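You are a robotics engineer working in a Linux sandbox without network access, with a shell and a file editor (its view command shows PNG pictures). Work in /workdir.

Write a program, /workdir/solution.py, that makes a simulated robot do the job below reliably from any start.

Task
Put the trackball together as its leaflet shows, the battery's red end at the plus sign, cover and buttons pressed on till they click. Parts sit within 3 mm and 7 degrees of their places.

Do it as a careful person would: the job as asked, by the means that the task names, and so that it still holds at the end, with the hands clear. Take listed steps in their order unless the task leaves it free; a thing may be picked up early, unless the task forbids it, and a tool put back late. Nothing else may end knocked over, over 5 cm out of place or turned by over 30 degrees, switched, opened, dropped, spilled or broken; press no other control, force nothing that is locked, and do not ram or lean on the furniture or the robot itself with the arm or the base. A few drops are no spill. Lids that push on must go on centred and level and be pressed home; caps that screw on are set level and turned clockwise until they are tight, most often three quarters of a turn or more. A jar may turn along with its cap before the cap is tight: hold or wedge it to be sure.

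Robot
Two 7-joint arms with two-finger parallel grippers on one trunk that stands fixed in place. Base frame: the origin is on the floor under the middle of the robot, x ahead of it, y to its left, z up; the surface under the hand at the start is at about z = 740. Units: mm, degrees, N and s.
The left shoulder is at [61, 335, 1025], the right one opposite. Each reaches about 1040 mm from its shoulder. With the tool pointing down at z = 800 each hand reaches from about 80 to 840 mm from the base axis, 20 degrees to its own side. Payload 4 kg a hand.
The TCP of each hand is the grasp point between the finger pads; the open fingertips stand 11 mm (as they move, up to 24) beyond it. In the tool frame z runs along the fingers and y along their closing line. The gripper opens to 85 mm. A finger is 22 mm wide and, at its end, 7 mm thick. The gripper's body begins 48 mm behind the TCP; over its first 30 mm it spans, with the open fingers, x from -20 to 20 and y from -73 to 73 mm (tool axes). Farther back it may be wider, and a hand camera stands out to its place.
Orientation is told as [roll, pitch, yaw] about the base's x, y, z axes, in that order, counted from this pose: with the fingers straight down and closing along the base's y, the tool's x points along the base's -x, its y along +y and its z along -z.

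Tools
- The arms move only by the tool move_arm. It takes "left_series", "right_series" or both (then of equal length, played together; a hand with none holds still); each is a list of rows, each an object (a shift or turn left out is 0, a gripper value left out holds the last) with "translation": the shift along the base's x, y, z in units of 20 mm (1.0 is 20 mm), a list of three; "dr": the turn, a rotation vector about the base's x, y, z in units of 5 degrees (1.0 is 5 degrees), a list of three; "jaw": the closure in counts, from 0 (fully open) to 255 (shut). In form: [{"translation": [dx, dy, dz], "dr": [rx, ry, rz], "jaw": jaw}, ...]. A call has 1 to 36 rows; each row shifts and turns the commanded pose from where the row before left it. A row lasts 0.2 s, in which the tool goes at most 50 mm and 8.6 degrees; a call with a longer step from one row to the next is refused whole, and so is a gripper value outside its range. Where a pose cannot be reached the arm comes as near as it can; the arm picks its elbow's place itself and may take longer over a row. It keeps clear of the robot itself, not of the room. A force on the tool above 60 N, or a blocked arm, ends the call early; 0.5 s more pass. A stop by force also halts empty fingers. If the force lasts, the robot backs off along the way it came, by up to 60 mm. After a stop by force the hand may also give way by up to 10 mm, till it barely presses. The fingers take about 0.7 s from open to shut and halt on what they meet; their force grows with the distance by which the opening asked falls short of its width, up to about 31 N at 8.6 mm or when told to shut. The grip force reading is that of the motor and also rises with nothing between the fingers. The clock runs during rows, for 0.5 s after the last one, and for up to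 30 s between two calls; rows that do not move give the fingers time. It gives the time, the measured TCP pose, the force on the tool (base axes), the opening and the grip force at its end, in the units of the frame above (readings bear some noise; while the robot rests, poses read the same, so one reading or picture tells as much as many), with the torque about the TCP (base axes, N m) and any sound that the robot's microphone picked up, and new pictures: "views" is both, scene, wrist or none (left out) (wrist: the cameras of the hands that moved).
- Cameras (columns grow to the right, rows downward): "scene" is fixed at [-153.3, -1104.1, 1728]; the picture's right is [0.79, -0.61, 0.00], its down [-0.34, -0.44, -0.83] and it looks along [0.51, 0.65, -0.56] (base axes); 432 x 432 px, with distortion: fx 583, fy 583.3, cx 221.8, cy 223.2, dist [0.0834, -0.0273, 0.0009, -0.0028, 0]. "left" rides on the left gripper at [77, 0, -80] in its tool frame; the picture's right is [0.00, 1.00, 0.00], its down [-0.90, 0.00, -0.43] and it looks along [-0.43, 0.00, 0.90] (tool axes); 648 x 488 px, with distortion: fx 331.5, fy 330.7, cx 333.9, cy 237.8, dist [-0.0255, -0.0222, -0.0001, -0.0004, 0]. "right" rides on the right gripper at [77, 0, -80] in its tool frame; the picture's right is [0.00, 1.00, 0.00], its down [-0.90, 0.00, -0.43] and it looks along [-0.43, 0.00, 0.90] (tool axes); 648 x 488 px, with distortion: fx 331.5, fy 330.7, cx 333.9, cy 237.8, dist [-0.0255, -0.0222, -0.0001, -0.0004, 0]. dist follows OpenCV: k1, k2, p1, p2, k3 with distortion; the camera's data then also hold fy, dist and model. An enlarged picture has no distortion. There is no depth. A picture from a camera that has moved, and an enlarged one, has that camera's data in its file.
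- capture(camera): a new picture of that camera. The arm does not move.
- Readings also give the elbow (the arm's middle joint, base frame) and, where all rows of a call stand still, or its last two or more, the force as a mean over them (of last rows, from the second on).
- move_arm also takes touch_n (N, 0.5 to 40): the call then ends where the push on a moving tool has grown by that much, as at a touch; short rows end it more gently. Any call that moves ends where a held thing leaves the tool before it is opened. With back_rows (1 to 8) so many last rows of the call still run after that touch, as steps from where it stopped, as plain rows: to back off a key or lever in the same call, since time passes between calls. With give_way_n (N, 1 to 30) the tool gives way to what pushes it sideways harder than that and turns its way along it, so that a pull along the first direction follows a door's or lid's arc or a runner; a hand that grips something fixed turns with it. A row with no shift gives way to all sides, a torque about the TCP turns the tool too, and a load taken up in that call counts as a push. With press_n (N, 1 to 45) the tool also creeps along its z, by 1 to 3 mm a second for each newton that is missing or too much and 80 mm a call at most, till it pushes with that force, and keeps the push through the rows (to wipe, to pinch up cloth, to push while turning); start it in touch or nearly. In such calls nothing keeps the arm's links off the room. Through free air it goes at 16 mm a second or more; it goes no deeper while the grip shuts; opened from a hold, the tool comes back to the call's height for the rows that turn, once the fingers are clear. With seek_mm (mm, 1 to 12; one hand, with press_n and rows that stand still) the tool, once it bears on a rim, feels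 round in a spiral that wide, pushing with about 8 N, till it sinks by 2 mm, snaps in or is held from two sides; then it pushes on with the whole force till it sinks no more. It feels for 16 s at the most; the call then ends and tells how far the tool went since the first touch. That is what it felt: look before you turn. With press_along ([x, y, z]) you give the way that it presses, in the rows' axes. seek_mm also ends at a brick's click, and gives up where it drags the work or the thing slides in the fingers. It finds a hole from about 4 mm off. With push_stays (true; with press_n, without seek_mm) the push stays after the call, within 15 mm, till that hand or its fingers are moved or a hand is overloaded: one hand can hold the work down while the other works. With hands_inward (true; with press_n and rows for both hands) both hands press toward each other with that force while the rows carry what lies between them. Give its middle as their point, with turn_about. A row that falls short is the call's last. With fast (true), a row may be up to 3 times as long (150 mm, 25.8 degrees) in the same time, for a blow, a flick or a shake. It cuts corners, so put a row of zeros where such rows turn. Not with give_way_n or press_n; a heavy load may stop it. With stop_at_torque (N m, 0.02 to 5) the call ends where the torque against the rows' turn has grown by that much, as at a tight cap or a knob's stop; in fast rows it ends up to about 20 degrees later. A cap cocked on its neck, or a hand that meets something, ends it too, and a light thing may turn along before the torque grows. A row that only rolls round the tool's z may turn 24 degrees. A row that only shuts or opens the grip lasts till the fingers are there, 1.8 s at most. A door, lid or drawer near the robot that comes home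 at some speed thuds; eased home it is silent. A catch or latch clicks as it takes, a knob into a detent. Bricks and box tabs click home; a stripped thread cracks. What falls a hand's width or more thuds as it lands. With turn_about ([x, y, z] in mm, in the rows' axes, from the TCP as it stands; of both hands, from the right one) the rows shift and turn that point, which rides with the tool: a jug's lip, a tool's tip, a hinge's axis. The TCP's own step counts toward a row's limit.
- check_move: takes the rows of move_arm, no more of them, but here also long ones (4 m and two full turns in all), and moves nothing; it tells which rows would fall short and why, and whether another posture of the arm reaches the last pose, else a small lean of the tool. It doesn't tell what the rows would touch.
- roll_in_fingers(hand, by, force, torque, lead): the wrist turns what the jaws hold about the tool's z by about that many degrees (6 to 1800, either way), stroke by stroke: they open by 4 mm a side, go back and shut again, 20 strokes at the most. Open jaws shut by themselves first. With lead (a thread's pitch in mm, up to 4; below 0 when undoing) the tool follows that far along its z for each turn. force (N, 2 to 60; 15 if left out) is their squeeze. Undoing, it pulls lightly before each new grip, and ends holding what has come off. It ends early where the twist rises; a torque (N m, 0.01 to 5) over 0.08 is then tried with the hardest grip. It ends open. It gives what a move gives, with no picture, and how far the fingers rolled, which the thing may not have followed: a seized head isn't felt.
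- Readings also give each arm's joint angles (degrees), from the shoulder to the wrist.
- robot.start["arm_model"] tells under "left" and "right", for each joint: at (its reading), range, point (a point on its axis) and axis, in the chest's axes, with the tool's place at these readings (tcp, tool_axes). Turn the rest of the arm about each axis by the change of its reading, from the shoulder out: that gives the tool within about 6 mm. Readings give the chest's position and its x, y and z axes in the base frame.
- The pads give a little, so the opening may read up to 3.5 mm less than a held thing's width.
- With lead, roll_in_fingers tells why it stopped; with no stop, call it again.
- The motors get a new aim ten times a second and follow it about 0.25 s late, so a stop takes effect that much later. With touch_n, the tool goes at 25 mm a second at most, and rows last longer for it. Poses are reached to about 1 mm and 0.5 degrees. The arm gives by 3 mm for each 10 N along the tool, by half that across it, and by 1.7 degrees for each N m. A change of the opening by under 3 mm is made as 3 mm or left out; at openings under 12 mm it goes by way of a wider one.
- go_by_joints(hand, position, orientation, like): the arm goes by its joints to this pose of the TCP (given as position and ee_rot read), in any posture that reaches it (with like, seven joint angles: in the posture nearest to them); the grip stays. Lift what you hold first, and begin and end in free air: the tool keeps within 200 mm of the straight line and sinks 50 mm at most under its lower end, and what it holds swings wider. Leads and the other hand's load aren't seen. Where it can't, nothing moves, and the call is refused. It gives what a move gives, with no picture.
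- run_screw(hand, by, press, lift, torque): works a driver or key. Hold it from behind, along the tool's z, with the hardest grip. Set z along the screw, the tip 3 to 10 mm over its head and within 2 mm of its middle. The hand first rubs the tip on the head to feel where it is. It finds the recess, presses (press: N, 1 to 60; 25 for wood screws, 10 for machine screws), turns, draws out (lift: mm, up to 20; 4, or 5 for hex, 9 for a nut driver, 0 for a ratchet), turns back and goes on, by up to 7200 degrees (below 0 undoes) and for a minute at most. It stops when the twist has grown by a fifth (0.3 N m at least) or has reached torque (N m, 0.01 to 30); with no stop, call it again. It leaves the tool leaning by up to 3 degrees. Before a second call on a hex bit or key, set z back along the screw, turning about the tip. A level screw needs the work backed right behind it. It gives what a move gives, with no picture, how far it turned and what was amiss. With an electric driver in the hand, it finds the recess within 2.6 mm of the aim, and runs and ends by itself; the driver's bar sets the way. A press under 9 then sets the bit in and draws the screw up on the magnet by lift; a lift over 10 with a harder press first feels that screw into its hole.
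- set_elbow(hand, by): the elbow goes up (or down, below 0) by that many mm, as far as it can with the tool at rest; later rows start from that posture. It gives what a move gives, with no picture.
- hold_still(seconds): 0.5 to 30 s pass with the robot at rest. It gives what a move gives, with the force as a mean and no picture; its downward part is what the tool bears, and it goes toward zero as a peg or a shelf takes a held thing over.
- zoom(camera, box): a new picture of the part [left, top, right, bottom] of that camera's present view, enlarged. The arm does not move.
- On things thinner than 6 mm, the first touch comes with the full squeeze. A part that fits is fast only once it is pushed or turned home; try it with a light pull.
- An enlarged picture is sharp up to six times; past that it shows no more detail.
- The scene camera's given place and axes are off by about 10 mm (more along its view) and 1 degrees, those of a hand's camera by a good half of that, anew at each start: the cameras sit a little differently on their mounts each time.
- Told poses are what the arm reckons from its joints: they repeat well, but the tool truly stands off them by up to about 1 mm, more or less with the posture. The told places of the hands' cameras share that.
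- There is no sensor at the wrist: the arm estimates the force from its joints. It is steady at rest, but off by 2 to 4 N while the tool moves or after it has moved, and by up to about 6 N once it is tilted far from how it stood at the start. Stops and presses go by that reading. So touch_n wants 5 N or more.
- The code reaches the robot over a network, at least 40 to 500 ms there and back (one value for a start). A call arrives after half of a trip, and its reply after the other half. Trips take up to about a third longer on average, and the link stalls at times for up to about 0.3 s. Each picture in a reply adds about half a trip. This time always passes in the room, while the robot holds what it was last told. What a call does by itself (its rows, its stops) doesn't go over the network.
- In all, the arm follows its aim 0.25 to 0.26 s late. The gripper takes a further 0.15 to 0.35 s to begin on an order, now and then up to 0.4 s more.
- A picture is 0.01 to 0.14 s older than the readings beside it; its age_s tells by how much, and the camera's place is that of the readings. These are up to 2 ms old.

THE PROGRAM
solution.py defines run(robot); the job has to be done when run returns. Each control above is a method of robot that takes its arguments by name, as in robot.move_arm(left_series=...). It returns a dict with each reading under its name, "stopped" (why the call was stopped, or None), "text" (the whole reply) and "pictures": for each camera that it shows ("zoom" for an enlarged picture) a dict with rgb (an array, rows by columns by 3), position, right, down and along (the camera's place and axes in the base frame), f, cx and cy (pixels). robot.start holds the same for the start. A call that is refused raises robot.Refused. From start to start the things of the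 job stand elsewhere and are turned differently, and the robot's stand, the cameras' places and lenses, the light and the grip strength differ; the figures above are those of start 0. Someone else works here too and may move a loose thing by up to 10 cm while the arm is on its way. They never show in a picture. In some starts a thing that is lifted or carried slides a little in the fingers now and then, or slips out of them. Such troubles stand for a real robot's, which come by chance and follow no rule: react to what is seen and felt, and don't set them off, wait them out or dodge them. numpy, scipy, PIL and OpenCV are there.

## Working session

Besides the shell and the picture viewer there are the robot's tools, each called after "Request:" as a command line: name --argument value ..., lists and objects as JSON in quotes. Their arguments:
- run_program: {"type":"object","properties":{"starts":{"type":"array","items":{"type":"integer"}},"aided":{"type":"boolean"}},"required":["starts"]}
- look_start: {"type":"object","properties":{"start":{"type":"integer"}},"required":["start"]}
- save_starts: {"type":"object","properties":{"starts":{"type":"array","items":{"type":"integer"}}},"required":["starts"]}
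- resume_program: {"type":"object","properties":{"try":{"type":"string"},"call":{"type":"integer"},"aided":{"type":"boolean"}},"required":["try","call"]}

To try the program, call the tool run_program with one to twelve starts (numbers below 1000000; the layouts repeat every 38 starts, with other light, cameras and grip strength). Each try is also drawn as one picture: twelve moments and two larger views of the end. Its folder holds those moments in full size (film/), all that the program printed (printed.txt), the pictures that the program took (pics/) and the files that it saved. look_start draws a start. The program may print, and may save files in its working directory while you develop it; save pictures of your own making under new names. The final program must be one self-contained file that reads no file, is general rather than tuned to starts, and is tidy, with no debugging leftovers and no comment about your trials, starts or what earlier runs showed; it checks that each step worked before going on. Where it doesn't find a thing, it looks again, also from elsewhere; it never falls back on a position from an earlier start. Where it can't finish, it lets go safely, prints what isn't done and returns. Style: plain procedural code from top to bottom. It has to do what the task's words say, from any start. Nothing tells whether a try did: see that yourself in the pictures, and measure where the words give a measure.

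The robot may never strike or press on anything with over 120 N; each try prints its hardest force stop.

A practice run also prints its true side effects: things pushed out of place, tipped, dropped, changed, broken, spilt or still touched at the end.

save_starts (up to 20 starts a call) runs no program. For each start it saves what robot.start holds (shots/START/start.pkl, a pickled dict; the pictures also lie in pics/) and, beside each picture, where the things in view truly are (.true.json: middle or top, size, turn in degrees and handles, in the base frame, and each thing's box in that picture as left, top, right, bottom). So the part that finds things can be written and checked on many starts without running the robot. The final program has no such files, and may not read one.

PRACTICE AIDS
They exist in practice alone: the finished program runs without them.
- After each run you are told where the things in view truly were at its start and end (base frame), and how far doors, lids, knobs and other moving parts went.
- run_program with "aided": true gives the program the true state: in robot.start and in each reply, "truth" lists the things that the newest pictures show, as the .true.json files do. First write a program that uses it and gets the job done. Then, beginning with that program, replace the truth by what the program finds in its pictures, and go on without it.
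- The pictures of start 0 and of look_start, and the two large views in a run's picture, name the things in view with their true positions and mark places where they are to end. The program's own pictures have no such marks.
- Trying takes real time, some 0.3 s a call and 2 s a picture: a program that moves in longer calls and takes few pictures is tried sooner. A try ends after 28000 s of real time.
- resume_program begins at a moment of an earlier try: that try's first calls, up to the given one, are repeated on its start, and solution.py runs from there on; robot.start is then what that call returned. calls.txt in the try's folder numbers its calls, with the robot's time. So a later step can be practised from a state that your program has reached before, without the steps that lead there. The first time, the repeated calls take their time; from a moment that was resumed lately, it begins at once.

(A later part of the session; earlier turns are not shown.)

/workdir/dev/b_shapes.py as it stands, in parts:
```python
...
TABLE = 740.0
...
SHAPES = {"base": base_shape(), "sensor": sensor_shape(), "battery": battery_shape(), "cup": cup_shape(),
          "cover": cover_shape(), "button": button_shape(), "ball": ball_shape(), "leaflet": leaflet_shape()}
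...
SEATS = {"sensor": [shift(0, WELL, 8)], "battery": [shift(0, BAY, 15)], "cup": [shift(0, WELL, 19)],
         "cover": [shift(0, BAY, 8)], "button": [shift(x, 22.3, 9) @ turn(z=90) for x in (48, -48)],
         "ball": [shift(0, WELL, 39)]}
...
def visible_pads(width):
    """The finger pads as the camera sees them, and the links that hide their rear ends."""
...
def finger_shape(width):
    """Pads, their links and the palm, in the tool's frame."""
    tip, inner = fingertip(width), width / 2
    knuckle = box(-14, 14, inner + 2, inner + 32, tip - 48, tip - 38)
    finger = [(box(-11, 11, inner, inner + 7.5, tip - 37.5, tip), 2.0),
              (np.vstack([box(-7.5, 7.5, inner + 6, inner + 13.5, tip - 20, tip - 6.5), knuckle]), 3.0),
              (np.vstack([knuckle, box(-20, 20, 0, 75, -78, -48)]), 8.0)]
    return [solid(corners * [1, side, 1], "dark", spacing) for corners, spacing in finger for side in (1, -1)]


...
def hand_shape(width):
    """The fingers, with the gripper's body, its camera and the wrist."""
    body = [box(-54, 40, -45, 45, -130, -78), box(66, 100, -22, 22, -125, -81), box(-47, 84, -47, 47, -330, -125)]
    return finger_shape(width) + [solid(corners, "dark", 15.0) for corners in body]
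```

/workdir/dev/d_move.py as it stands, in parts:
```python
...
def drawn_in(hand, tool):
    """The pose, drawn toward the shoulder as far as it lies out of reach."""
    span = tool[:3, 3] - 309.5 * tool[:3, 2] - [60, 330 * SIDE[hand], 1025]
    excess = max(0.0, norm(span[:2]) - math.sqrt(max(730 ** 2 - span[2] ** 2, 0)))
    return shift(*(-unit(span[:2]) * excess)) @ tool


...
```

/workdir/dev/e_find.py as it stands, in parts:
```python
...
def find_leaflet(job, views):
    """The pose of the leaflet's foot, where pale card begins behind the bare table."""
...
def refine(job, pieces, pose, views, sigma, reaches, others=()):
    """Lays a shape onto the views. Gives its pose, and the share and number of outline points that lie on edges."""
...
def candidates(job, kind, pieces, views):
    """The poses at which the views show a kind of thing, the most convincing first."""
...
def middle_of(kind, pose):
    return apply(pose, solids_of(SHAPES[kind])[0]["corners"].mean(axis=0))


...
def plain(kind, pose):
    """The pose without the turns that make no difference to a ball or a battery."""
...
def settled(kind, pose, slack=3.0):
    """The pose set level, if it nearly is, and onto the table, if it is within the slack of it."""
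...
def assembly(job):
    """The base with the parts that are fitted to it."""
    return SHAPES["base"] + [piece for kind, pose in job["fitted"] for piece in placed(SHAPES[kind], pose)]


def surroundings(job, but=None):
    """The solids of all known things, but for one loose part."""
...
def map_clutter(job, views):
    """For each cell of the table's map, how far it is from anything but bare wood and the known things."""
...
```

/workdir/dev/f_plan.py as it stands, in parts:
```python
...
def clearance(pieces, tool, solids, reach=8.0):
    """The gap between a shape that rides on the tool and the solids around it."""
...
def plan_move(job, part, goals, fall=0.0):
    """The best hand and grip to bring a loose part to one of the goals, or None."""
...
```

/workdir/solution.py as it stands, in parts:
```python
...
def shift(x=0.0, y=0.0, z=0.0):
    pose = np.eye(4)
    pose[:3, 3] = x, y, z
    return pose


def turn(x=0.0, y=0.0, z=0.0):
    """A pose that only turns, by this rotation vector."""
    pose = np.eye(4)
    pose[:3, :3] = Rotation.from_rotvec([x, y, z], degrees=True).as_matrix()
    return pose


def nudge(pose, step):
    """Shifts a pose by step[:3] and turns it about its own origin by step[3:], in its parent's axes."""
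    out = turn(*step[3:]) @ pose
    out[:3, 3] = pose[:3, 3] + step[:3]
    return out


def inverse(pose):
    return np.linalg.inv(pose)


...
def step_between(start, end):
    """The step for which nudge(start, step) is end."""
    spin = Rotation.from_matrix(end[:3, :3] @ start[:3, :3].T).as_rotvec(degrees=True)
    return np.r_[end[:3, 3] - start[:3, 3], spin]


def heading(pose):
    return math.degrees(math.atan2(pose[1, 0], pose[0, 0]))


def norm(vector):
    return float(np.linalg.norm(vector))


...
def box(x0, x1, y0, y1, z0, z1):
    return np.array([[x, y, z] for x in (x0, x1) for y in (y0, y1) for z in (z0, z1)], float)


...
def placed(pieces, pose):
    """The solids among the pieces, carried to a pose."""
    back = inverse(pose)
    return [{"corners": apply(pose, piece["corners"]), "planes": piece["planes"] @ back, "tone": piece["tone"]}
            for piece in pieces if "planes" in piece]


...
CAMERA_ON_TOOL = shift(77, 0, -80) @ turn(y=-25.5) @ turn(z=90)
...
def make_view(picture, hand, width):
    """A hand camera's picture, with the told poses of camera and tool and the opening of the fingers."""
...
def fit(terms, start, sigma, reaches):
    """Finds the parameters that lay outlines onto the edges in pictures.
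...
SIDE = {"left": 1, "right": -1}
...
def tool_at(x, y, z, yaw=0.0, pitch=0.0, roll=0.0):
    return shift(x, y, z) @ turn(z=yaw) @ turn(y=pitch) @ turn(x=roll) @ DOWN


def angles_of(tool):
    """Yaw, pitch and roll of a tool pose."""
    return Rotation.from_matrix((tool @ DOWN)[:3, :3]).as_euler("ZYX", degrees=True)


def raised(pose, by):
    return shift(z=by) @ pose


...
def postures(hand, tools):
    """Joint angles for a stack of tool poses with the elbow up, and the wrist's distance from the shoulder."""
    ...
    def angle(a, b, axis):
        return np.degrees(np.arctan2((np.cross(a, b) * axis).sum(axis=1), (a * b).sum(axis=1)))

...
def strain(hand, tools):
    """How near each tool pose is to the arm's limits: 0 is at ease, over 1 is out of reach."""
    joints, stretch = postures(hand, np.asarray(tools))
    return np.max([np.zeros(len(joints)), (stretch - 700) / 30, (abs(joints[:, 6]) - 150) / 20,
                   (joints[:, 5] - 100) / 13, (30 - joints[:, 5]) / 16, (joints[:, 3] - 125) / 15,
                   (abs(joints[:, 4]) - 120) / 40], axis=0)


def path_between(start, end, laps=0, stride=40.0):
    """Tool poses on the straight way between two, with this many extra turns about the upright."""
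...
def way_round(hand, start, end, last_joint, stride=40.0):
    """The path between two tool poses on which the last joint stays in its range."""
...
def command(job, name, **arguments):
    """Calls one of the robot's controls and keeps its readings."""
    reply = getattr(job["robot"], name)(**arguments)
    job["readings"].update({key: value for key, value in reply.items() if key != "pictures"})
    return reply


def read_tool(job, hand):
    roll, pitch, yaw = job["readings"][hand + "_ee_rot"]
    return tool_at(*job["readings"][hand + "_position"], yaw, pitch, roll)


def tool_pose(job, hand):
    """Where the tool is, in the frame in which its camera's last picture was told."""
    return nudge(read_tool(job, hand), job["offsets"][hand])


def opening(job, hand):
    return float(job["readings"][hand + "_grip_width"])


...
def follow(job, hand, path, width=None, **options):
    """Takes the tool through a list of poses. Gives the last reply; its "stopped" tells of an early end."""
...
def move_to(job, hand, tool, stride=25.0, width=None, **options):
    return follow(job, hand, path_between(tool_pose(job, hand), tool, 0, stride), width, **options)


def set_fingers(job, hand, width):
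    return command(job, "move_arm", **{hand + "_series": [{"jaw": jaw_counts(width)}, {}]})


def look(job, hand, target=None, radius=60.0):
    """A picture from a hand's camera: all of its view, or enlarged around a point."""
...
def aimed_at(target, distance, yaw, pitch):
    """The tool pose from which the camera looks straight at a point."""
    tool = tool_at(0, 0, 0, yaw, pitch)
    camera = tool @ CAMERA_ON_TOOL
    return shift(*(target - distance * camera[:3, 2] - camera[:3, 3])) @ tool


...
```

```bash
cd /workdir/dev && python3 - <<'E'
p='b_shapes.py';s=open(p).read()
s=s.replace('''    finger = [(box(-11, 11, inner''','''    crank = 0.68 - 0.8 * width / 85
    span, level = 37.6 + 31.7 * math.cos(crank), 31.7 * math.sin(crank) - 83.5
    finger = [(box(-11, 11, inner''')
s=s.replace("(np.vstack([knuckle, box(-20, 20, 0, 75, -78, -48)]), 8.0)]","(np.vstack([knuckle, box(-14, 14, 0, span, level - 8, level + 6), box(-20, 20, 0, 36, -78, -48)]), 8.0)]")
open(p,'w').write(s)
E
python3 t9.py 0 12
cat > g_job.py <<'E'
# ---------------------------------------------------------------------------
# Looking over the table
# ---------------------------------------------------------------------------

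ORDER = ["sensor", "battery", "cup", "cover", "button", "button", "ball"]

# Tool poses for the left hand (x, y, z, yaw, pitch), mirrored for the right: two rounds of looks from different places.
ROUNDS = [[(580, 300, 990, 25, 8), (620, 130, 960, 10, 6), (560, -40, 980, 0, 3)],
          [(500, 360, 960, 30, 0), (480, 160, 950, 15, 0), (470, -30, 950, 0, 0), (640, 60, 930, 20, -8), (690, 240, 950, 10, -5)]]


def parking(hand):
    return tool_at(380, 470 * SIDE[hand], 1050, 55 * SIDE[hand])


def travel(job, hand, goal, load=(), width=None, but=None):
    """Takes a hand to a pose, over everything that is known to stand in the way. Tells whether it arrived."""
    other = "left" if hand == "right" else "right"
    if hand != job["working"] and job["working"] == other:
        park(job, other)
    job["working"] = hand
    start = tool_pose(job, hand)
    solids = surroundings(job, but) if job["base"] is not None else []
    pieces = hand_shape(round(max(opening(job, hand), width or 0))) + list(load)
    floor = max(start[2, 3], goal[2, 3])
    if not load and norm(start[:2, 3] - goal[:2, 3]) > 110:
        floor = max(floor, TABLE + 135)
    for height in floor + np.arange(0, 200, 12):
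        first, last = raised(start, height - start[2, 3]), raised(goal, height - goal[2, 3])
        across = way_round(hand, first, last, job["readings"][hand + "_joint angles"][6], 25.0 if load else 35.0)
        if all(clearance(pieces, drawn_in(hand, tool), solids) > 5 for tool in across[:-1]):
            break
    rise = path_between(start, first, 0, 30.0) if height > start[2, 3] + 1 else []
    sink = path_between(last, goal, 0, 25.0) if height > goal[2, 3] + 1 else []
    reply = follow(job, hand, [drawn_in(hand, tool) for tool in (rise + across + sink)[:-1]] + [goal], width)
    miss = step_between(tool_pose(job, hand), goal)
    note("  MISS", hand, miss, reply["stopped"], job["readings"][hand + "_joint angles"]) if norm(miss) > 4 else None
    return not reply["stopped"] and norm(miss) < 8


def park(job, hand):
    travel(job, hand, parking(hand), width=85)
    job["working"] = None


def unfold_arms(job):
    """Brings both arms to their parking places, elbows up and wrists unwound."""
    for hand in SIDE:
        tool = parking(hand)
        yaw, pitch, roll = angles_of(tool)
        try:
            command(job, "go_by_joints", hand=hand, position=tool[:3, 3].tolist(), orientation=[roll, pitch, yaw],
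                    like=postures(hand, tool[None])[0][0].tolist())
        except job["robot"].Refused:
            note("  go_by_joints refused", hand)
            park(job, hand)


def look_round(job, hand, stations):
    views = []
    for x, y, z, yaw, pitch in stations:
        travel(job, hand, tool_at(x, y * SIDE[hand], z, yaw * SIDE[hand], pitch), width=85)
        views.append(look(job, hand))
    return views


def mount_from_pads(views):
    """A first idea of how a camera sits on its hand, from where it sees the finger pads."""
    terms = []
    for view in views:
        pads, links = visible_pads(round(view["width"], 1))
        terms.append((view, pads, lambda mount: (nudge(CAMERA_ON_TOOL, mount), shift()), links))
    return fit(terms, np.zeros(6), [5, 5, 8, 0.3, 0.3, 0.3], [14, 12, 8, 5, 5])[0]


def calibrate(job, hand, views):
    """Finds how a camera sits on its hand, by looking at the base from several sides. Tells whether the looks agree."""
    base, side = job["base"], SIDE[hand]
    azimuth = math.degrees(math.atan2(base[1, 3] - 330 * side, base[0, 3] - 60))
    views = list(views)
    for yaw in (30, 90, 150, 210):
        tools = [aimed_at(raised(base, 14)[:3, 3], 215, azimuth + side * yaw, pitch) for pitch in (0, -10, 10, -20, 20, -30)]
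        tools = [tool for tool in tools if strain(hand, [tool])[0] < 0.9 and clearance(hand_shape(85), tool, surroundings(job), 20) > 15]
        if tools and travel(job, hand, tools[0], width=85):
            views.append(look(job, hand))
    terms = [(view, SHAPES["base"], lambda p, view=view: (view["tool"] @ nudge(CAMERA_ON_TOOL, p[:6]), nudge(base, np.r_[p[6:8], 0, 0, 0, p[8]])),
              placed(finger_shape(85), view["tool"])) for view in views]
    params, _, counts = fit(terms, np.r_[job["mounts"][hand], 0, 0, 0], [5, 5, 5, 1, 1, 1, 5, 5, 3], [8, 6, 4, 4, 2, 2, 1, 1, 1])
    shares = [on_edge / points for points, on_edge in counts if points > 80]
    note("calibrate", hand, params, shares)
    agreed = len(shares) >= 2 and min(shares) > 0.5
    if agreed:
        job["mounts"][hand] = params[:6]
    return agreed


def survey(job, thorough=False):
    """Looks over the table with both hands and notes where things are. Tells whether it found the base."""
    views = []
    for hand in sorted(SIDE, key=lambda hand: hand != job["working"]):
        own = look_round(job, hand, ROUNDS[0] + ROUNDS[1] * thorough)
        if hand not in job["calibrated"]:
            job["mounts"][hand] = mount_from_pads(own)
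        views += own
    job["leaflet"] = find_leaflet(job, views)
    bases = candidates(job, "base", assembly(job), views)
    if not bases:
        return False
    job["base"] = bases[0]
    for hand in sorted(set(SIDE) - job["calibrated"], key=lambda hand: hand != job["working"]):
        if not calibrate(job, hand, [view for view in views if view["hand"] == hand]):
            return False
        job["calibrated"].add(hand)
    job["base"] = refine(job, assembly(job), job["base"], views, [5, 5, 0.01, 0.01, 0.01, 3], [5, 3, 1.5])[0]
    job["loose"] = []
    for kind in SEATS:
        fitted = [middle_of(kind, job["base"] @ pose) for other, pose in job["fitted"] if other == kind]
        if len(fitted) < ORDER.count(kind):
            poses = [pose for pose in candidates(job, kind, SHAPES[kind], views)
                     if all(norm(middle_of(kind, pose) - middle) > 15 for middle in fitted)]
            job["loose"] += [{"kind": kind, "pose": settled(kind, pose, 4.0)} for pose in poses[:ORDER.count(kind) - len(fitted)]]
    job["room"] = map_clutter(job, views)
    note_state(job)
    return True


# ---------------------------------------------------------------------------
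# Taking a part
# ---------------------------------------------------------------------------


def backed_off(tool, by):
    """The pose from which the fingers come down on either side of a part, this much higher."""
    closing = tool[:3, 1]
    way = np.array([0, 0, 1]) - closing * closing[2]
    return shift(*(way * by / way[2])) @ tool


def side_view(job, hand, hover, width, but):
    """A pose near the hovering one, from which the camera sees the same place at another angle."""
    solids = surroundings(job, but)
    for x, y in [(-60, 0), (-35, 50), (-35, -50), (0, 60), (0, -60), (35, 45), (35, -45), (60, 0)]:
        tool = shift(*(turn(z=angles_of(hover)[0] + 180)[:3, :3] @ [x, y, 30])) @ hover
        if strain(hand, [tool])[0] < 0.9 and clearance(hand_shape(width), tool, solids, 12) > 10:
            return tool
    return drawn_in(hand, raised(hover, 60))


def track(job, part, views):
    """Measures a loose part again, near where it was. Tells whether it is there."""
    kind, others = part["kind"], surroundings(job, part)
    pose = refine(job, SHAPES[kind], part["pose"], views, [4, 4, 2, 3, 3, 6], [7, 5, 3], others)[0]
    pose, share, count = refine(job, SHAPES[kind], pose, views, [3, 3, 3, 6, 6, 4], [2.5] * 3 if kind == "ball" else [2, 1.5, 1, 1], others)
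    note("  track", kind, len(views), step_between(part["pose"], plain(kind, pose)), share, count)
    if share < 0.5 or count < 15:
        return False
    pose = settled(kind, pose, 2.0)
    part["pose"] = plain(kind, refine(job, SHAPES[kind], pose, views, [2, 2, 0.01, 0.01, 0.01, 2], [2.5] if kind == "ball" else [1.5, 1], others)[0])
    return True


def roomy_opening(job, tool, width, solids):
    """The widest opening, up to 7 mm a side more than the part, that leaves the fingers clear."""
    least = min(clearance(finger_shape(min(width + 5, 85)), tool, solids), 3.0)
    for extra in (14, 11, 8):
        if clearance(finger_shape(min(width + extra, 85)), tool, solids) >= least - 0.01:
            return min(width + extra, 85)
    return min(width + 5, 85)


def holding(job, plan):
    return -5.5 < opening(job, plan["hand"]) - plan["width"] < 2.0


def pick(job, plan):
    """Takes a part as planned and lifts it. Gives its pose in the tool's frame, or None."""
    part, hand, width = plan["part"], plan["hand"], plan["width"]
    kind = part["kind"]
    grip = inverse(part["pose"]) @ plan["start"] @ plan["grip"]
    hover = backed_off(part["pose"] @ grip, HOVER)
    wide = roomy_opening(job, part["pose"] @ grip, width, surroundings(job, part))
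    travel(job, hand, side_view(job, hand, hover, wide, part), width=wide)
    views = [look(job, hand, middle_of(kind, part["pose"]), 70)]
    if not track(job, part, views):
        return None
    travel(job, hand, backed_off(part["pose"] @ grip, HOVER), but=part)
    views.append(look(job, hand, middle_of(kind, part["pose"]), 50))
    if not track(job, dict(part), views[1:]) or not track(job, part, views):
        return None
    tool = part["pose"] @ grip
    note("  pick at", part["pose"][:3, 3], heading(part["pose"]), "open", wide)
    move_to(job, hand, backed_off(tool, 20), touch_n=10)
    reply = move_to(job, hand, tool, 10.0, touch_n=10)
    miss = step_between(tool, tool_pose(job, hand))
    note("  down", miss, reply["stopped"])
    if norm(miss[:3]) < 3.0:
        set_fingers(job, hand, 0)
        note("  closed", opening(job, hand))
        if holding(job, plan):
            held = shift(*(inverse(tool_pose(job, hand)) @ tool)[:3, 3] * [1, 0, 1]) @ inverse(plan["grip"])
            move_to(job, hand, backed_off(tool, HOVER), 12.0)
            return held if holding(job, plan) else None
        set_fingers(job, hand, wide)
    job["failed grips"].append((hand, tool))
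    move_to(job, hand, backed_off(tool, HOVER))
    return None


# ---------------------------------------------------------------------------
# Fitting a part
# ---------------------------------------------------------------------------


def measure_held(job, kind, held, view):
    """The pose of the held part in the tool's frame, as a picture shows it."""
    camera = nudge(CAMERA_ON_TOOL, job["mounts"][view["hand"]])
    fingers = finger_shape(round(view["width"]))
    term = (view, SHAPES[kind], lambda step: (camera, nudge(held, step)), fingers)
    step, _, counts = fit([term], np.zeros(6), [2, 1, 0.7, 1, 3, 1.5], [2.5] * 3 if kind == "ball" else [4, 2.5, 1.5, 1, 1])
    note("  held", step, counts[0])
    return nudge(held, step)


def measure_base(job, view, others):
    pose, share, count = refine(job, assembly(job), job["base"], [view], [3, 3, 0.3, 0.1, 0.1, 2], [6, 4, 2, 1, 1], others)
    note("  base", step_between(job["base"], pose), share, count)
    if share > 0.5 and count > 30:
        job["base"] = shift(*pose[:2, 3], TABLE) @ turn(z=heading(pose))
        return True
    return False


def fit_part(job, plan, held):
    """Brings the held part onto its seat and lets go."""
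    kind, hand = plan["part"]["kind"], plan["hand"]
    seat = inverse(job["base"]) @ plan["goal"]
    travel(job, hand, raised(plan["goal"], 40) @ inverse(held), placed(SHAPES[kind], held), but=plan["part"])
    for height in (ENTRY[kind] + 5, ENTRY[kind] + 1):
        view = look(job, hand)
        measure_base(job, view, placed(SHAPES[kind], view["tool"] @ held))
        held = measure_held(job, kind, held, look(job, hand, middle_of(kind, tool_pose(job, hand) @ held), 45))
        tool = job["base"] @ seat @ inverse(held)
        move_to(job, hand, raised(tool, height), 12.0, touch_n=8)
        note("  hover miss", step_between(raised(tool, height), tool_pose(job, hand)))
    reply = move_to(job, hand, raised(tool, -3), 5.0, touch_n=7)
    note("  placed", step_between(tool, tool_pose(job, hand)), reply["text"])
    look(job, hand)
    if kind in ("cover", "button"):
        reply = command(job, "move_arm", **{hand + "_series": [{}] * 10}, press_n=32, press_along=[0, 0, -1])
        note("  pressed", step_between(tool, tool_pose(job, hand)), reply["text"])
    set_fingers(job, hand, plan["width"] + 5)
    move_to(job, hand, backed_off(tool, 45), 15.0)
    look(job, hand)
    job["loose"] = [part for part in job["loose"] if part is not plan["part"]]
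    job["fitted"].append((kind, seat))


ENTRY = {"sensor": 8, "battery": 17, "cup": 10, "cover": 17, "button": 9, "ball": 14}


def run(robot):
    job = {"robot": robot, "readings": dict(robot.start), "working": None, "calibrated": set(),
           "mounts": {hand: np.zeros(6) for hand in SIDE}, "offsets": {hand: np.zeros(6) for hand in SIDE},
           "base": None, "leaflet": None, "loose": [], "fitted": [], "failed grips": []}
    job["biases"] = {hand: make_view(robot.start["pictures"][hand], hand, 0)["tool"][:3, 3] - read_tool(job, hand)[:3, 3] for hand in SIDE}
    unfold_arms(job)
    survey(job)
    for kind in ORDER:
        for attempt in range(3):
            seats = [seat for seat in SEATS[kind] if not any(other == kind and norm(seat[:3, 3] - pose[:3, 3]) < 9 for other, pose in job["fitted"])]
            plans = [plan_move(job, part, [job["base"] @ seat for seat in seats], MAY_FALL.get(kind, 0)) for part in job["loose"] if part["kind"] == kind]
            plan = min(filter(None, plans), key=lambda plan: plan["cost"], default=None)
            if plan:
                note("PLAN", kind, plan["hand"], plan["width"], angles_of(plan["start"] @ plan["grip"]), angles_of(plan["goal"] @ plan["grip"]), plan["cost"])
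                held = pick(job, plan)
                if held is not None:
                    fit_part(job, plan, held)
                    break
            survey(job)
    park(job, job["working"])
    note_end(job)
E
cat > z_notes.py <<'E'


import pickle
np.set_printoptions(precision=2, suppress=True, linewidth=200)
LOG = {"views": [], "clock": 0.0}
def note(*args):
    print("%6.1f" % LOG["clock"], *[("%.2f" % a if isinstance(a, float) else np.array(a) if isinstance(a, list) else a) for a in args], flush=True)
def note_view(job, view):
    v = {k: view[k] for k in view if k != "rgb"}
    v.update(rgb=cv2.imencode(".png", view["rgb"])[1], clock=LOG["clock"], mounts={h: m.copy() for h, m in job["mounts"].items()}, base=job["base"],
             fitted=list(job["fitted"]), loose=[dict(p) for p in job["loose"]], leaflet=job["leaflet"], truth=job["readings"].get("truth"))
    with open("views.pkl", "ab") as f: pickle.dump(v, f)
    LOG["views"].append(1)
def note_reply(job, name, arguments, reply):
    LOG["clock"] = reply.get("clock", LOG["clock"])
    extra = {k: v for k, v in reply.items() if "sound" in k}
    if reply.get("stopped") or extra: note("    [%s v%d]" % (name, len(LOG["views"])), reply.get("stopped"), extra)
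def note_state(job):
    note("base", job["base"][:3, 3], heading(job["base"]), "leaflet", job["leaflet"][:2, 3], "v%d" % len(LOG["views"]))
    for p in job["loose"]: note("  ", p["kind"], p["pose"][:3, 3], heading(p["pose"]), "up", p["pose"][2, :3])
def note_end(job):
    note("END", [k for k, _ in job["fitted"]])
E
cat > mk.py <<'E'
import sys,re
names=['a_geom','b_shapes','c_see','d_move','e_find','f_plan','g_job']
s=''.join(open(f'/workdir/dev/{n}.py').read().rstrip('\n')+'\n\n\n' for n in names).rstrip('\n')+'\n'
if sys.argv[1:]==['final']: s=''.join(l for l in s.splitlines(True) if not re.match(r'\s*note(_\w+)?\(',l))
else: s+=open('/workdir/dev/z_notes.py').read()+''.join(open(f'/workdir/dev/{n}.py').read() for n in sys.argv[1:])
compile(s,'solution','exec');open('/workdir/solution.py','w').write(s)
E
python3 mk.py
```

```text
0 sen r w24 10/10 c2.0|bat l w14 -15/-15 c5.0|cup r w52 5/5 c0.5|cov r w38 -0/-0 c0.5|but r w52 -0/-0 c0.1|but r w52 5/5 c0.1|bal r w44 0/-0 c0.8 1.6
12 sen l w24 10/10 c2.0|bat l w14 -0/-0 c0.4|cup l w52 -0/-0 c0.0|cov l w38 -0/-0 c0.5|but r w52 -0/0 c0.1|but r w52 -0/0 c0.1|bal r w44 0/-0 c0.8 1.1
```

Request:
run_program --starts '[2]'

```text
start 2: the program ran to its end; ended at 478 s after 248 calls; force stops 0; side effects: none; picture: runs/011_start2/film.png
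truly, at the start (base frame, mm): trackball base middle [625.0, 0.0, 754.0], turned -84.0 degrees; sensor board middle [575.0, 114.0, 745.0], turned -121.0 degrees; blue battery middle [647.0, 125.0, 751.0], turned -68.0 degrees; bearing cup middle [536.0, 205.0, 748.0], turned 121.0 degrees; trackball ball middle [681.0, -199.0, 762.0], turned 100.0 degrees; palm cover middle [529.0, -132.0, 752.0], turned -83.0 degrees; click button middle [614.0, -111.0, 758.0], turned -90.0 degrees; click button middle [614.0, -155.0, 758.0], turned -90.0 degrees; wax tin middle [551.0, 305.0, 758.0], turned -90.0 degrees; oil bottle middle [551.0, 378.0, 778.0], turned -90.0 degrees; card cradle middle [647.0, 125.0, 744.0], turned -68.0 degrees; green damper box middle [546.0, -335.0, 758.0], turned -93.0 degrees; red spring box middle [451.0, -335.0, 758.0], turned -85.0 degrees; polish bottle middle [551.0, 445.0, 793.0], turned -90.0 degrees; button holder middle [614.0, -133.0, 747.0], turned -90.0 degrees; yellow switch box middle [356.0, -335.0, 758.0], turned -98.0 degrees
truly, at the end (base frame, mm): trackball base middle [625.0, 0.0, 754.0], turned -84.0 degrees; sensor board middle [575.0, 114.0, 745.0], turned -121.0 degrees; bearing cup middle [652.0, 3.0, 769.0], turned -173.0 degrees; trackball ball middle [681.0, -199.0, 762.0], turned 100.0 degrees; palm cover middle [582.0, -4.0, 763.0], turned 96.0 degrees; click button middle [642.0, 49.0, 763.0], turned -83.0 degrees; click button middle [652.0, -44.0, 763.0], turned 96.0 degrees; teal keycap box middle [346.0, -445.0, 758.0], turned -86.0 degrees; purple cable box middle [441.0, -445.0, 758.0], turned -96.0 degrees; yellow switch box middle [356.0, -335.0, 758.0], turned -98.0 degrees; red spring box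 middle [451.0, -335.0, 758.0], turned -85.0 degrees; orange stabiliser box middle [536.0, -445.0, 758.0], turned -87.0 degrees; oil bottle middle [551.0, 378.0, 778.0], turned -90.0 degrees; brown carton left bottom flap middle [341.0, -625.0, 748.0], turned to 0.0 degrees (shut 90.0, open 0.0); brown carton left wall middle [426.0, -625.0, 748.0], turned to 2.0 degrees (shut 90.0, open 0.0); green damper box middle [546.0, -335.0, 758.0], turned -93.0 degrees
truly, parts that move: brown carton left bottom flap turns from 90 (shut) to 0 (open) degrees: 0 at the start, 0 to 0 on the way, 0 at the end; brown carton left wall turns from 90 (shut) to 0 (open) degrees: 2 at the start, 2 to 2 on the way, 2 at the end
.7, -1.7]
left_mean force: [-0.25, 0.77, -1.66]
left_wrist_torque: [-0.26, -0.04, -0.05]
left_grip_width: 85.3
left_grip_force: 0.0
left_joint angles: [-52.0, 8.3, -32.4, 98.3, 4.7, 74.6, 143.9]
left_elbow: [90.0, 378.9, 1441.9]
right_position: [642.5, 47.1, 779.9]
right_ee_rot: [-0.8, -8.6, 97.4]
right_ft_force: [-12.6, -7.1, 30.8]
right_mean force: [-10.6, -5.73, 26.04]
right_wrist_torque: [-0.55, 0.22, -0.03]
right_grip_width: 51.8
right_grip_force: 43.6
right_joint angles: [32.2, 64.8, 8.1, 47.5, -16.6, 64.9, -104.9]
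right_elbow: [385.0, -130.9, 1203.1]
right joints allow a turn about the tool's z of: [80.0, -310.0]
chest position: [-0.7, -0.1, 1024.8]
chest axes: [[1.0, 0.0, 0.0009], [0.0, 1.0, 0.0002], [-0.0009, -0.0002, 1.0]]
heard: snap
 348.1 PLAN ball right 44 [90. -0.  0.] [-83.61  -0.     0.  ] 0.78
 351.5   track ball 1 [-0.41 -0.12  0.96  0.    0.    0.  ] 1.00 44
 353.2   track ball 1 [0. 0. 0. 0. 0. 0.] 0.00 0
 379.8   candidate base [625.01   0.8  740.01] 0.82 2063 0.45
 379.8   candidate sensor [574.16 114.36 737.52] 0.83 608 0.65
 379.8   candidate ball [ 680.85 -199.28  761.44] 0.95 142 0.76
 379.8 base [625.02   0.79 740.01] -83.90 leaflet [738.  44.] v86
 379.8    sensor [574.2  114.35 739.7 ] 58.63 up [-0.  0.  1.]
 379.8    ball [ 680.85 -199.28  761.95] 0.00 up [0. 0. 1.]
 379.8 PLAN ball right 44 [90. -0.  0.] [126.1    0.01   0.01] 0.78
 396.1   track ball 1 [-0.13 -0.4   0.78  0.    0.    0.  ] 0.98 43
 397.8   track ball 1 [0. 0. 0. 0. 0. 0.] 0.00 0
 424.1   candidate base [625.1    0.77 740.02] 0.83 2107 0.45
 424.1   candidate sensor [574.45 114.12 738.01] 0.88 637 0.66
 424.1   candidate ball [ 680.92 -199.06  761.27] 0.95 144 0.76
 424.1 base [625.1    0.76 740.02] -83.94 leaflet [738.  34.] v94
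 424.1    sensor [574.47 114.13 739.7 ] 58.62 up [-0.  0.  1.]
 424.1    ball [ 680.92 -199.06  761.95] 0.00 up [0. 0. 1.]
 424.1 PLAN ball right 44 [90. -0.  0.] [126.06  -0.     0.01] 0.78
 440.9   track ball 1 [-0.15 -0.44  0.92  0.    0.    0.  ] 1.00 43
 442.8   track ball 1 [0. 0. 0. 0. 0. 0.] 0.00 0
 469.1   candidate base [624.95   0.66 740.01] 0.83 2114 0.45
 469.1   candidate sensor [574.12 114.26 737.49] 0.83 605 0.65
 469.1   candidate ball [ 680.74 -199.3   761.33] 0.93 142 0.76
 469.1 base [624.96   0.66 740.01] -83.89 leaflet [738.  40.] v102
 469.1    sensor [574.14 114.26 739.7 ] 58.79 up [-0.  0.  1.]
 469.1    ball [ 680.74 -199.3   761.95] 0.00 up [0. 0. 1.]
 477.5 END ['battery' 'cup' 'cover' 'button' 'button']
```

```bash
cd /workdir && grep -v -E '^(left_|right_|chest|right joints|left joints|clock|candidate)' runs/011_start2/printed.txt | grep -v '   candidate' | cut -c1-220 | head -150
```

```text
  37.2 calibrate right [-1.48  2.49  2.88  0.21 -0.77  0.31  1.17  0.05  0.62] [0.77 0.81 0.98 1.   0.99 0.95 0.89]
  56.0 calibrate left [-0.25  5.33 -6.02 -0.1   0.19 -0.7   0.29  1.06  0.76] [0.98 1.   0.98 1.   0.96 0.93 0.92]
  56.0 base [624.51   0.99 740.  ] -83.82 leaflet [738.  32.] v14
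  56.0    sensor [574.14 114.25 739.7 ] 58.32 up [-0.  0.  1.]
  56.0    battery [646.61 125.37 747.  ] -66.52 up [-0.  0.  1.]
  56.0    cup [534.42 206.   740.  ] 0.01 up [-0.  0.  1.]
  56.0    cover [ 528.42 -131.48  740.  ] 97.42 up [-0.  0.  1.]
  56.0    button [ 614.02 -111.04  744.57] -0.60 up [-0.  0.  1.]
  56.0    button [ 613.72 -155.43  744.69] -0.65 up [-0. -0.  1.]
  56.0    ball [ 681.15 -199.61  761.95] 0.00 up [0. 0. 1.]
  56.0 PLAN sensor left 24 [-121.68   10.     -0.  ] [96.18 10.    0.  ] 2.04
  64.3   track sensor 1 [ 0.35  0.42 -0.59 -0.02  0.38  0.45] 0.96 131
  66.1   track sensor 1 [ 0.27  0.02 -0.54  0.09 -0.17 -0.03] 0.00 0
  91.1 base [624.4    0.94 740.  ] -83.85 leaflet [738.  40.] v22
  91.1    sensor [574.3  114.13 739.7 ] 58.38 up [-0.  0.  1.]
  91.1    battery [646.44 125.29 747.  ] -66.35 up [-0. -0.  1.]
  91.1    cup [534.42 205.94 740.  ] 0.02 up [-0.  0.  1.]
  91.1    cover [ 528.35 -131.44  740.  ] 97.41 up [-0.  0.  1.]
  91.1    button [ 613.77 -111.02  744.62] -0.39 up [-0. -0.  1.]
  91.1    button [ 613.57 -155.35  744.71] -0.36 up [-0. -0.  1.]
  91.1    ball [ 680.9  -199.33  761.95] 0.00 up [0. 0. 1.]
  91.1 PLAN sensor left 24 [-121.62   10.     -0.  ] [96.15  9.99  0.01] 2.04
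 109.3   track sensor 1 [ 0.12  0.54 -0.36  0.03  0.45  0.41] 1.00 136
 111.0   track sensor 1 [ 0.41  0.09 -0.32  0.16 -0.1  -0.12] 0.00 0
 135.8 base [624.38   1.2  740.  ] -83.64 leaflet [738.  42.] v30
 135.8    sensor [574.17 114.42 739.7 ] 58.74 up [-0.  0.  1.]
 135.8    battery [646.45 125.63 747.  ] -66.23 up [-0. -0.  1.]
 135.8    cup [534.51 206.38 740.  ] 0.03 up [0. 0. 1.]
 135.8    cover [ 528.48 -131.67  740.  ] 97.45 up [0. 0. 1.]
 135.8    button [ 613.88 -110.94  744.88] -0.39 up [-0.  0.  1.]
 135.8    button [ 613.63 -155.3   745.05] -0.60 up [-0. -0.  1.]
 135.8    ball [ 680.77 -199.3   761.95] 0.00 up [0. 0. 1.]
 135.8 PLAN sensor left 24 [-121.26   10.     -0.  ] [96.36  9.99  0.01] 2.04
 154.2   track sensor 1 [ 0.4   0.57 -0.6   0.07  0.51 -0.01] 0.99 135
 155.9   track sensor 1 [ 0.    0.09 -0.69  0.37  0.22 -0.22] 0.00 0
 182.3 base [624.41   1.05 740.  ] -83.71 leaflet [738.  42.] v38
 182.3    sensor [574.35 114.32 739.7 ] 58.82 up [-0.  0.  1.]
 182.3    battery [646.5  125.57 747.  ] -66.46 up [-0.  0.  1.]
 182.3    cup [534.61 206.3  740.  ] 0.02 up [-0.  0.  1.]
 182.3    cover [ 528.42 -131.57  740.  ] 97.49 up [0. 0. 1.]
 182.3    button [ 613.93 -111.07  744.48] -0.22 up [-0. -0.  1.]
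 182.3    button [ 613.64 -155.4   745.01] -0.51 up [-0. -0.  1.]
 182.3    ball [ 681.04 -199.46  761.95] 0.00 up [0. 0. 1.]
 182.3 PLAN battery left 14 [-66.46   0.     0.  ] [-83.71  -0.01  -0.01] 0.35
 202.3   track battery 1 [-0.2   0.52  2.79  1.57  0.66 -1.53] 0.99 86
 204.1   track battery 1 [ 0.58  0.05 -0.17  1.19  0.48  0.1 ] 0.98 43
 204.1   track battery 2 [0.28 0.24 0.45 1.63 0.67 0.35] 0.86 161
 204.1   pick at [646.56 126.25 750.66] -67.44 open 28
 207.6   down [ 0.43  0.27  0.16 -0.1  -0.06 -0.16] None
 209.2   closed 14.00
 212.8   base [-0.44  0.64 -0.03 -0.01  0.01 -0.02] 0.97 114
 212.8   held [ 0.16  0.39  0.1   0.01  1.65 -0.03] [72 51]
 214.6   hover miss [ 0.67 -0.03  0.66  0.44  0.13  0.08]
 214.6   base [ 0.27 -0.03 -0.13 -0.02  0.02  0.06] 0.98 119
 214.6   held [-0.02  0.02 -0.    0.   -0.07 -0.05] [72 48]
 216.0   hover miss [ 0.08  0.04  0.37 -0.19 -0.44  0.06]
 217.8     [move_arm v44] stopped in row 5 (left hand): the force on the tool changed by as much as was asked; the commanded pose now lies on the row's line, as far along as the tool got {}
 217.8   placed [ 0.18  0.44  2.27 -0.15  0.16  0.04] clock: 217.8
stopped in row 5 (left hand): the force on the tool changed by as much as was asked; the commanded pose now lies on the row's line, as far along as the tool got
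 220.8 PLAN cup left 52 [-149.98    0.     -0.  ] [-83.66  -0.     0.  ] 0.00
 224.3   track cup 1 [ 0.14  0.23 -1.08  0.3   0.01  0.  ] 0.90 76
 226.1   track cup 1 [ 0.4   0.07 -0.72  1.48  1.08  0.  ] 0.80 47
 226.1   track cup 2 [-0.1  -0.23 -1.49 -0.8   0.67 -0.  ] 0.85 142
 226.1   pick at [535.07 206.54 740.  ] 0.03 open 66
 229.6   down [-0.11 -0.22  0.04 -0.04 -0.01  0.24] None
 231.5   closed 51.80
 236.0   base [-0.38 -0.29  0.17 -0.    0.   -0.02] 0.76 133
 236.0   held [-1.09  0.24 -0.35  0.18 -3.49  0.01] [80 26]
 238.2   hover miss [-0.3   0.36  0.55 -0.1   0.43  0.16]
 238.2   base [ 0.04  0.07  0.23 -0.02 -0.    0.02] 0.78 108
 238.2   held [ 1.57  0.12  0.62 -0.1   3.81 -0.  ] [80 55]
 239.7   hover miss [-0.18 -0.51  0.42  0.01  0.01  0.  ]
 241.0   placed [ 0.82 -0.11  1.82  0.12 -0.08  0.  ] clock: 241.0
 244.4 PLAN cover left 38 [97.49 -0.    0.  ] [-83.66  -0.     0.  ] 0.47
 250.7   track cover 1 [-0.3   1.15 -3.56  0.63  0.8   0.14] 1.00 92
 252.4   track cover 1 [-0.33 -1.21 -1.71 -0.84 -0.06  0.06] 0.85 23
 252.4   track cover 2 [-0.56  0.51 -3.66  3.77  0.51  0.29] 0.93 170
 252.4   pick at [ 528.39 -131.68  740.  ] 97.57 open 52
 255.8   down [ 0.17  0.5  -0.19 -0.24  0.07  0.11] None
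 257.8   closed 38.20
 264.7   base [ 0.42  0.25  0.16  0.01  0.02 -0.1 ] 0.67 103
 264.7   held [-0.33  0.72  1.31  0.07 -1.3  -0.75] [87 78]
 266.6   hover miss [-0.15 -0.5  -0.88  0.03 -0.37  0.02]
 266.6   base [ 0.89  0.16  0.18  0.02  0.   -0.05] 0.70 90
 266.6   held [-0.28  0.04  0.49 -0.34 -0.9  -0.03] [83 74]
 267.9   hover miss [-0.15  0.35  0.03  0.31 -0.    0.18]
 269.7     [move_arm v60] stopped in row 5 (left hand): the force on the tool changed by as much as was asked; the commanded pose now lies on the row's line, as far along as the tool got {}
 269.7   placed [-0.15  0.55  3.03 -0.09 -0.04 -0.02] clock: 269.7
stopped in row 5 (left hand): the force on the tool changed by as much as was asked; the commanded pose now lies on the row's line, as far along as the tool got
 272.6   pressed [-0.44  0.61  1.49 -0.52 -0.29  0.19] clock: 272.6
heard: snap
 276.0 PLAN button right 52 [89.49  0.    0.  ] [-83.82  -0.     0.  ] 0.06
 292.0   track button 1 [ 0.04 -0.61 -2.03 -2.14 -0.2   0.22] 1.00 76
 293.7   track button 1 [ 0.58  0.42  1.3   0.28 -0.5  -0.27] 1.00 47
 293.7   track button 2 [ 0.28  2.67  1.12  8.01 -0.03  0.05] 0.96 155
 293.7   pick at [ 613.93 -152.47  744.09] -0.22 open 66
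 297.1   down [-0.31  0.39  0.37  0.24 -0.11  0.14] None
 299.3   closed 51.80
 307.2   base [-0.15 -1.37  0.21  0.03  0.02 -0.22] 0.80 212
 307.2   held [ 1.25  0.67 -0.28 -0.13  8.19  0.18] [89 70]
 309.4   hover miss [-1.03 -0.51  0.12 -0.09 -0.04  0.11]
 309.4   base [-0.04 -0.64  0.49 -0.01  0.03 -0.23] 0.71 165
 309.4   held [-0.02  0.17  0.07  0.02  0.34 -0.1 ] [88 67]
 310.9   hover miss [ 0.41  0.32 -0.08 -0.21  0.12 -0.07]
 312.2   placed [ 0.51 -0.38  1.02  0.36 -0.52 -0.17] clock: 312.2
 315.1   pressed [ 0.77 -0.25  0.1   0.21 -0.52 -0.12] clock: 315.1
heard: snap
 319.0 PLAN button right 52 [89.78  0.    0.  ] [95.73 -0.    0.  ] 0.08
 325.6   track button 1 [-0.69 -0.37 -1.68 -0.32  1.09 -0.81] 1.00 76
 327.2   track button 1 [-0.03  0.48  1.4   0.77 -0.22  0.18] 1.00 48
 327.2   track button 2 [-0.01  2.63  1.18  8.05 -0.16  0.21] 0.88 143
 327.2   pick at [ 613.57 -108.54  743.97] -1.08 open 66
 330.7   down [-0.18 -0.05 -0.63 -0.17  0.03  0.1 ] None
 332.3   closed 51.80
 336.3   base [-0.24  0.24 -0.03 -0.03  0.    0.45] 0.80 268
 336.3   held [ 0.88  0.57 -0.11 -0.24  8.16  0.63] [89 83]
 338.5   hover miss [-0.52 -0.07  0.63 -0.02 -0.23 -0.2 ]
 338.5   base [-0.41  0.27  0.41  0.02  0.02  0.21] 0.66 180
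 338.5   held [ 0.07  0.04 -0.03 -0.03  0.33  0.01] [89 69]
 339.9   hover miss [-0.35 -0.52 -0.7   0.07  0.33  0.12]
 341.4     [move_arm v76] stopped in row 3 (right hand): the force on the tool changed by as much as was asked; the commanded pose now lies on the row's line, as far along as the tool got {}
 341.4   placed [ 0.25  0.18  1.3   0.14 -0.26  0.23] clock: 341.4
stopped in row 3 (right hand): the force on the tool changed by as much as was asked; the commanded pose now lies on the row's line, as far along as the tool got
 344.3   pressed [ 0.76  0.25 -0.08  0.13 -0.4   0.22] clock: 344.3
heard: snap
 348.1 PLAN ball right 44 [90. -0.  0.] [-83.61  -0.     0.  ] 0.78
 351.5   track ball 1 [-0.41 -0.12  0.96  0.    0.    0.  ] 1.00 44
 353.2   track ball 1 [0. 0. 0. 0. 0. 0.] 0.00 0
 379.8 base [625.02   0.79 740.01] -83.90 leaflet [738.  44.] v86
 379.8    sensor [574.2  114.35 739.7 ] 58.63 up [-0.  0.  1.]
 379.8    ball [ 680.85 -199.28  761.95] 0.00 up [0. 0. 1.]
 379.8 PLAN ball right 44 [90. -0.  0.] [126.1    0.01   0.01] 0.78
 396.1   track ball 1 [-0.13 -0.4   0.78  0.    0.    0.  ] 0.98 43
 397.8   track ball 1 [0. 0. 0. 0. 0. 0.] 0.00 0
 424.1 base [625.1    0.76 740.02] -83.94 leaflet [738.  34.] v94
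 424.1    sensor [574.47 114.13 739.7 ] 58.62 up [-0.  0.  1.]
 424.1    ball [ 680.92 -199.06  761.95] 0.00 up [0. 0. 1.]
 424.1 PLAN ball right 44 [90. -0.  0.] [126.06  -0.     0.01] 0.78
 440.9   track ball 1 [-0.15 -0.44  0.92  0.    0.    0.  ] 1.00 43
 442.8   track ball 1 [0. 0. 0. 0. 0. 0.] 0.00 0
 469.1 base [624.96   0.66 740.01] -83.89 leaflet [738.  40.] v102
 469.1    sensor [574.14 114.26 739.7 ] 58.79 up [-0.  0.  1.]
 469.1    ball [ 680.74 -199.3   761.95] 0.00 up [0. 0. 1.]
 477.5 END ['battery' 'cup' 'cover' 'button' 'button']
```

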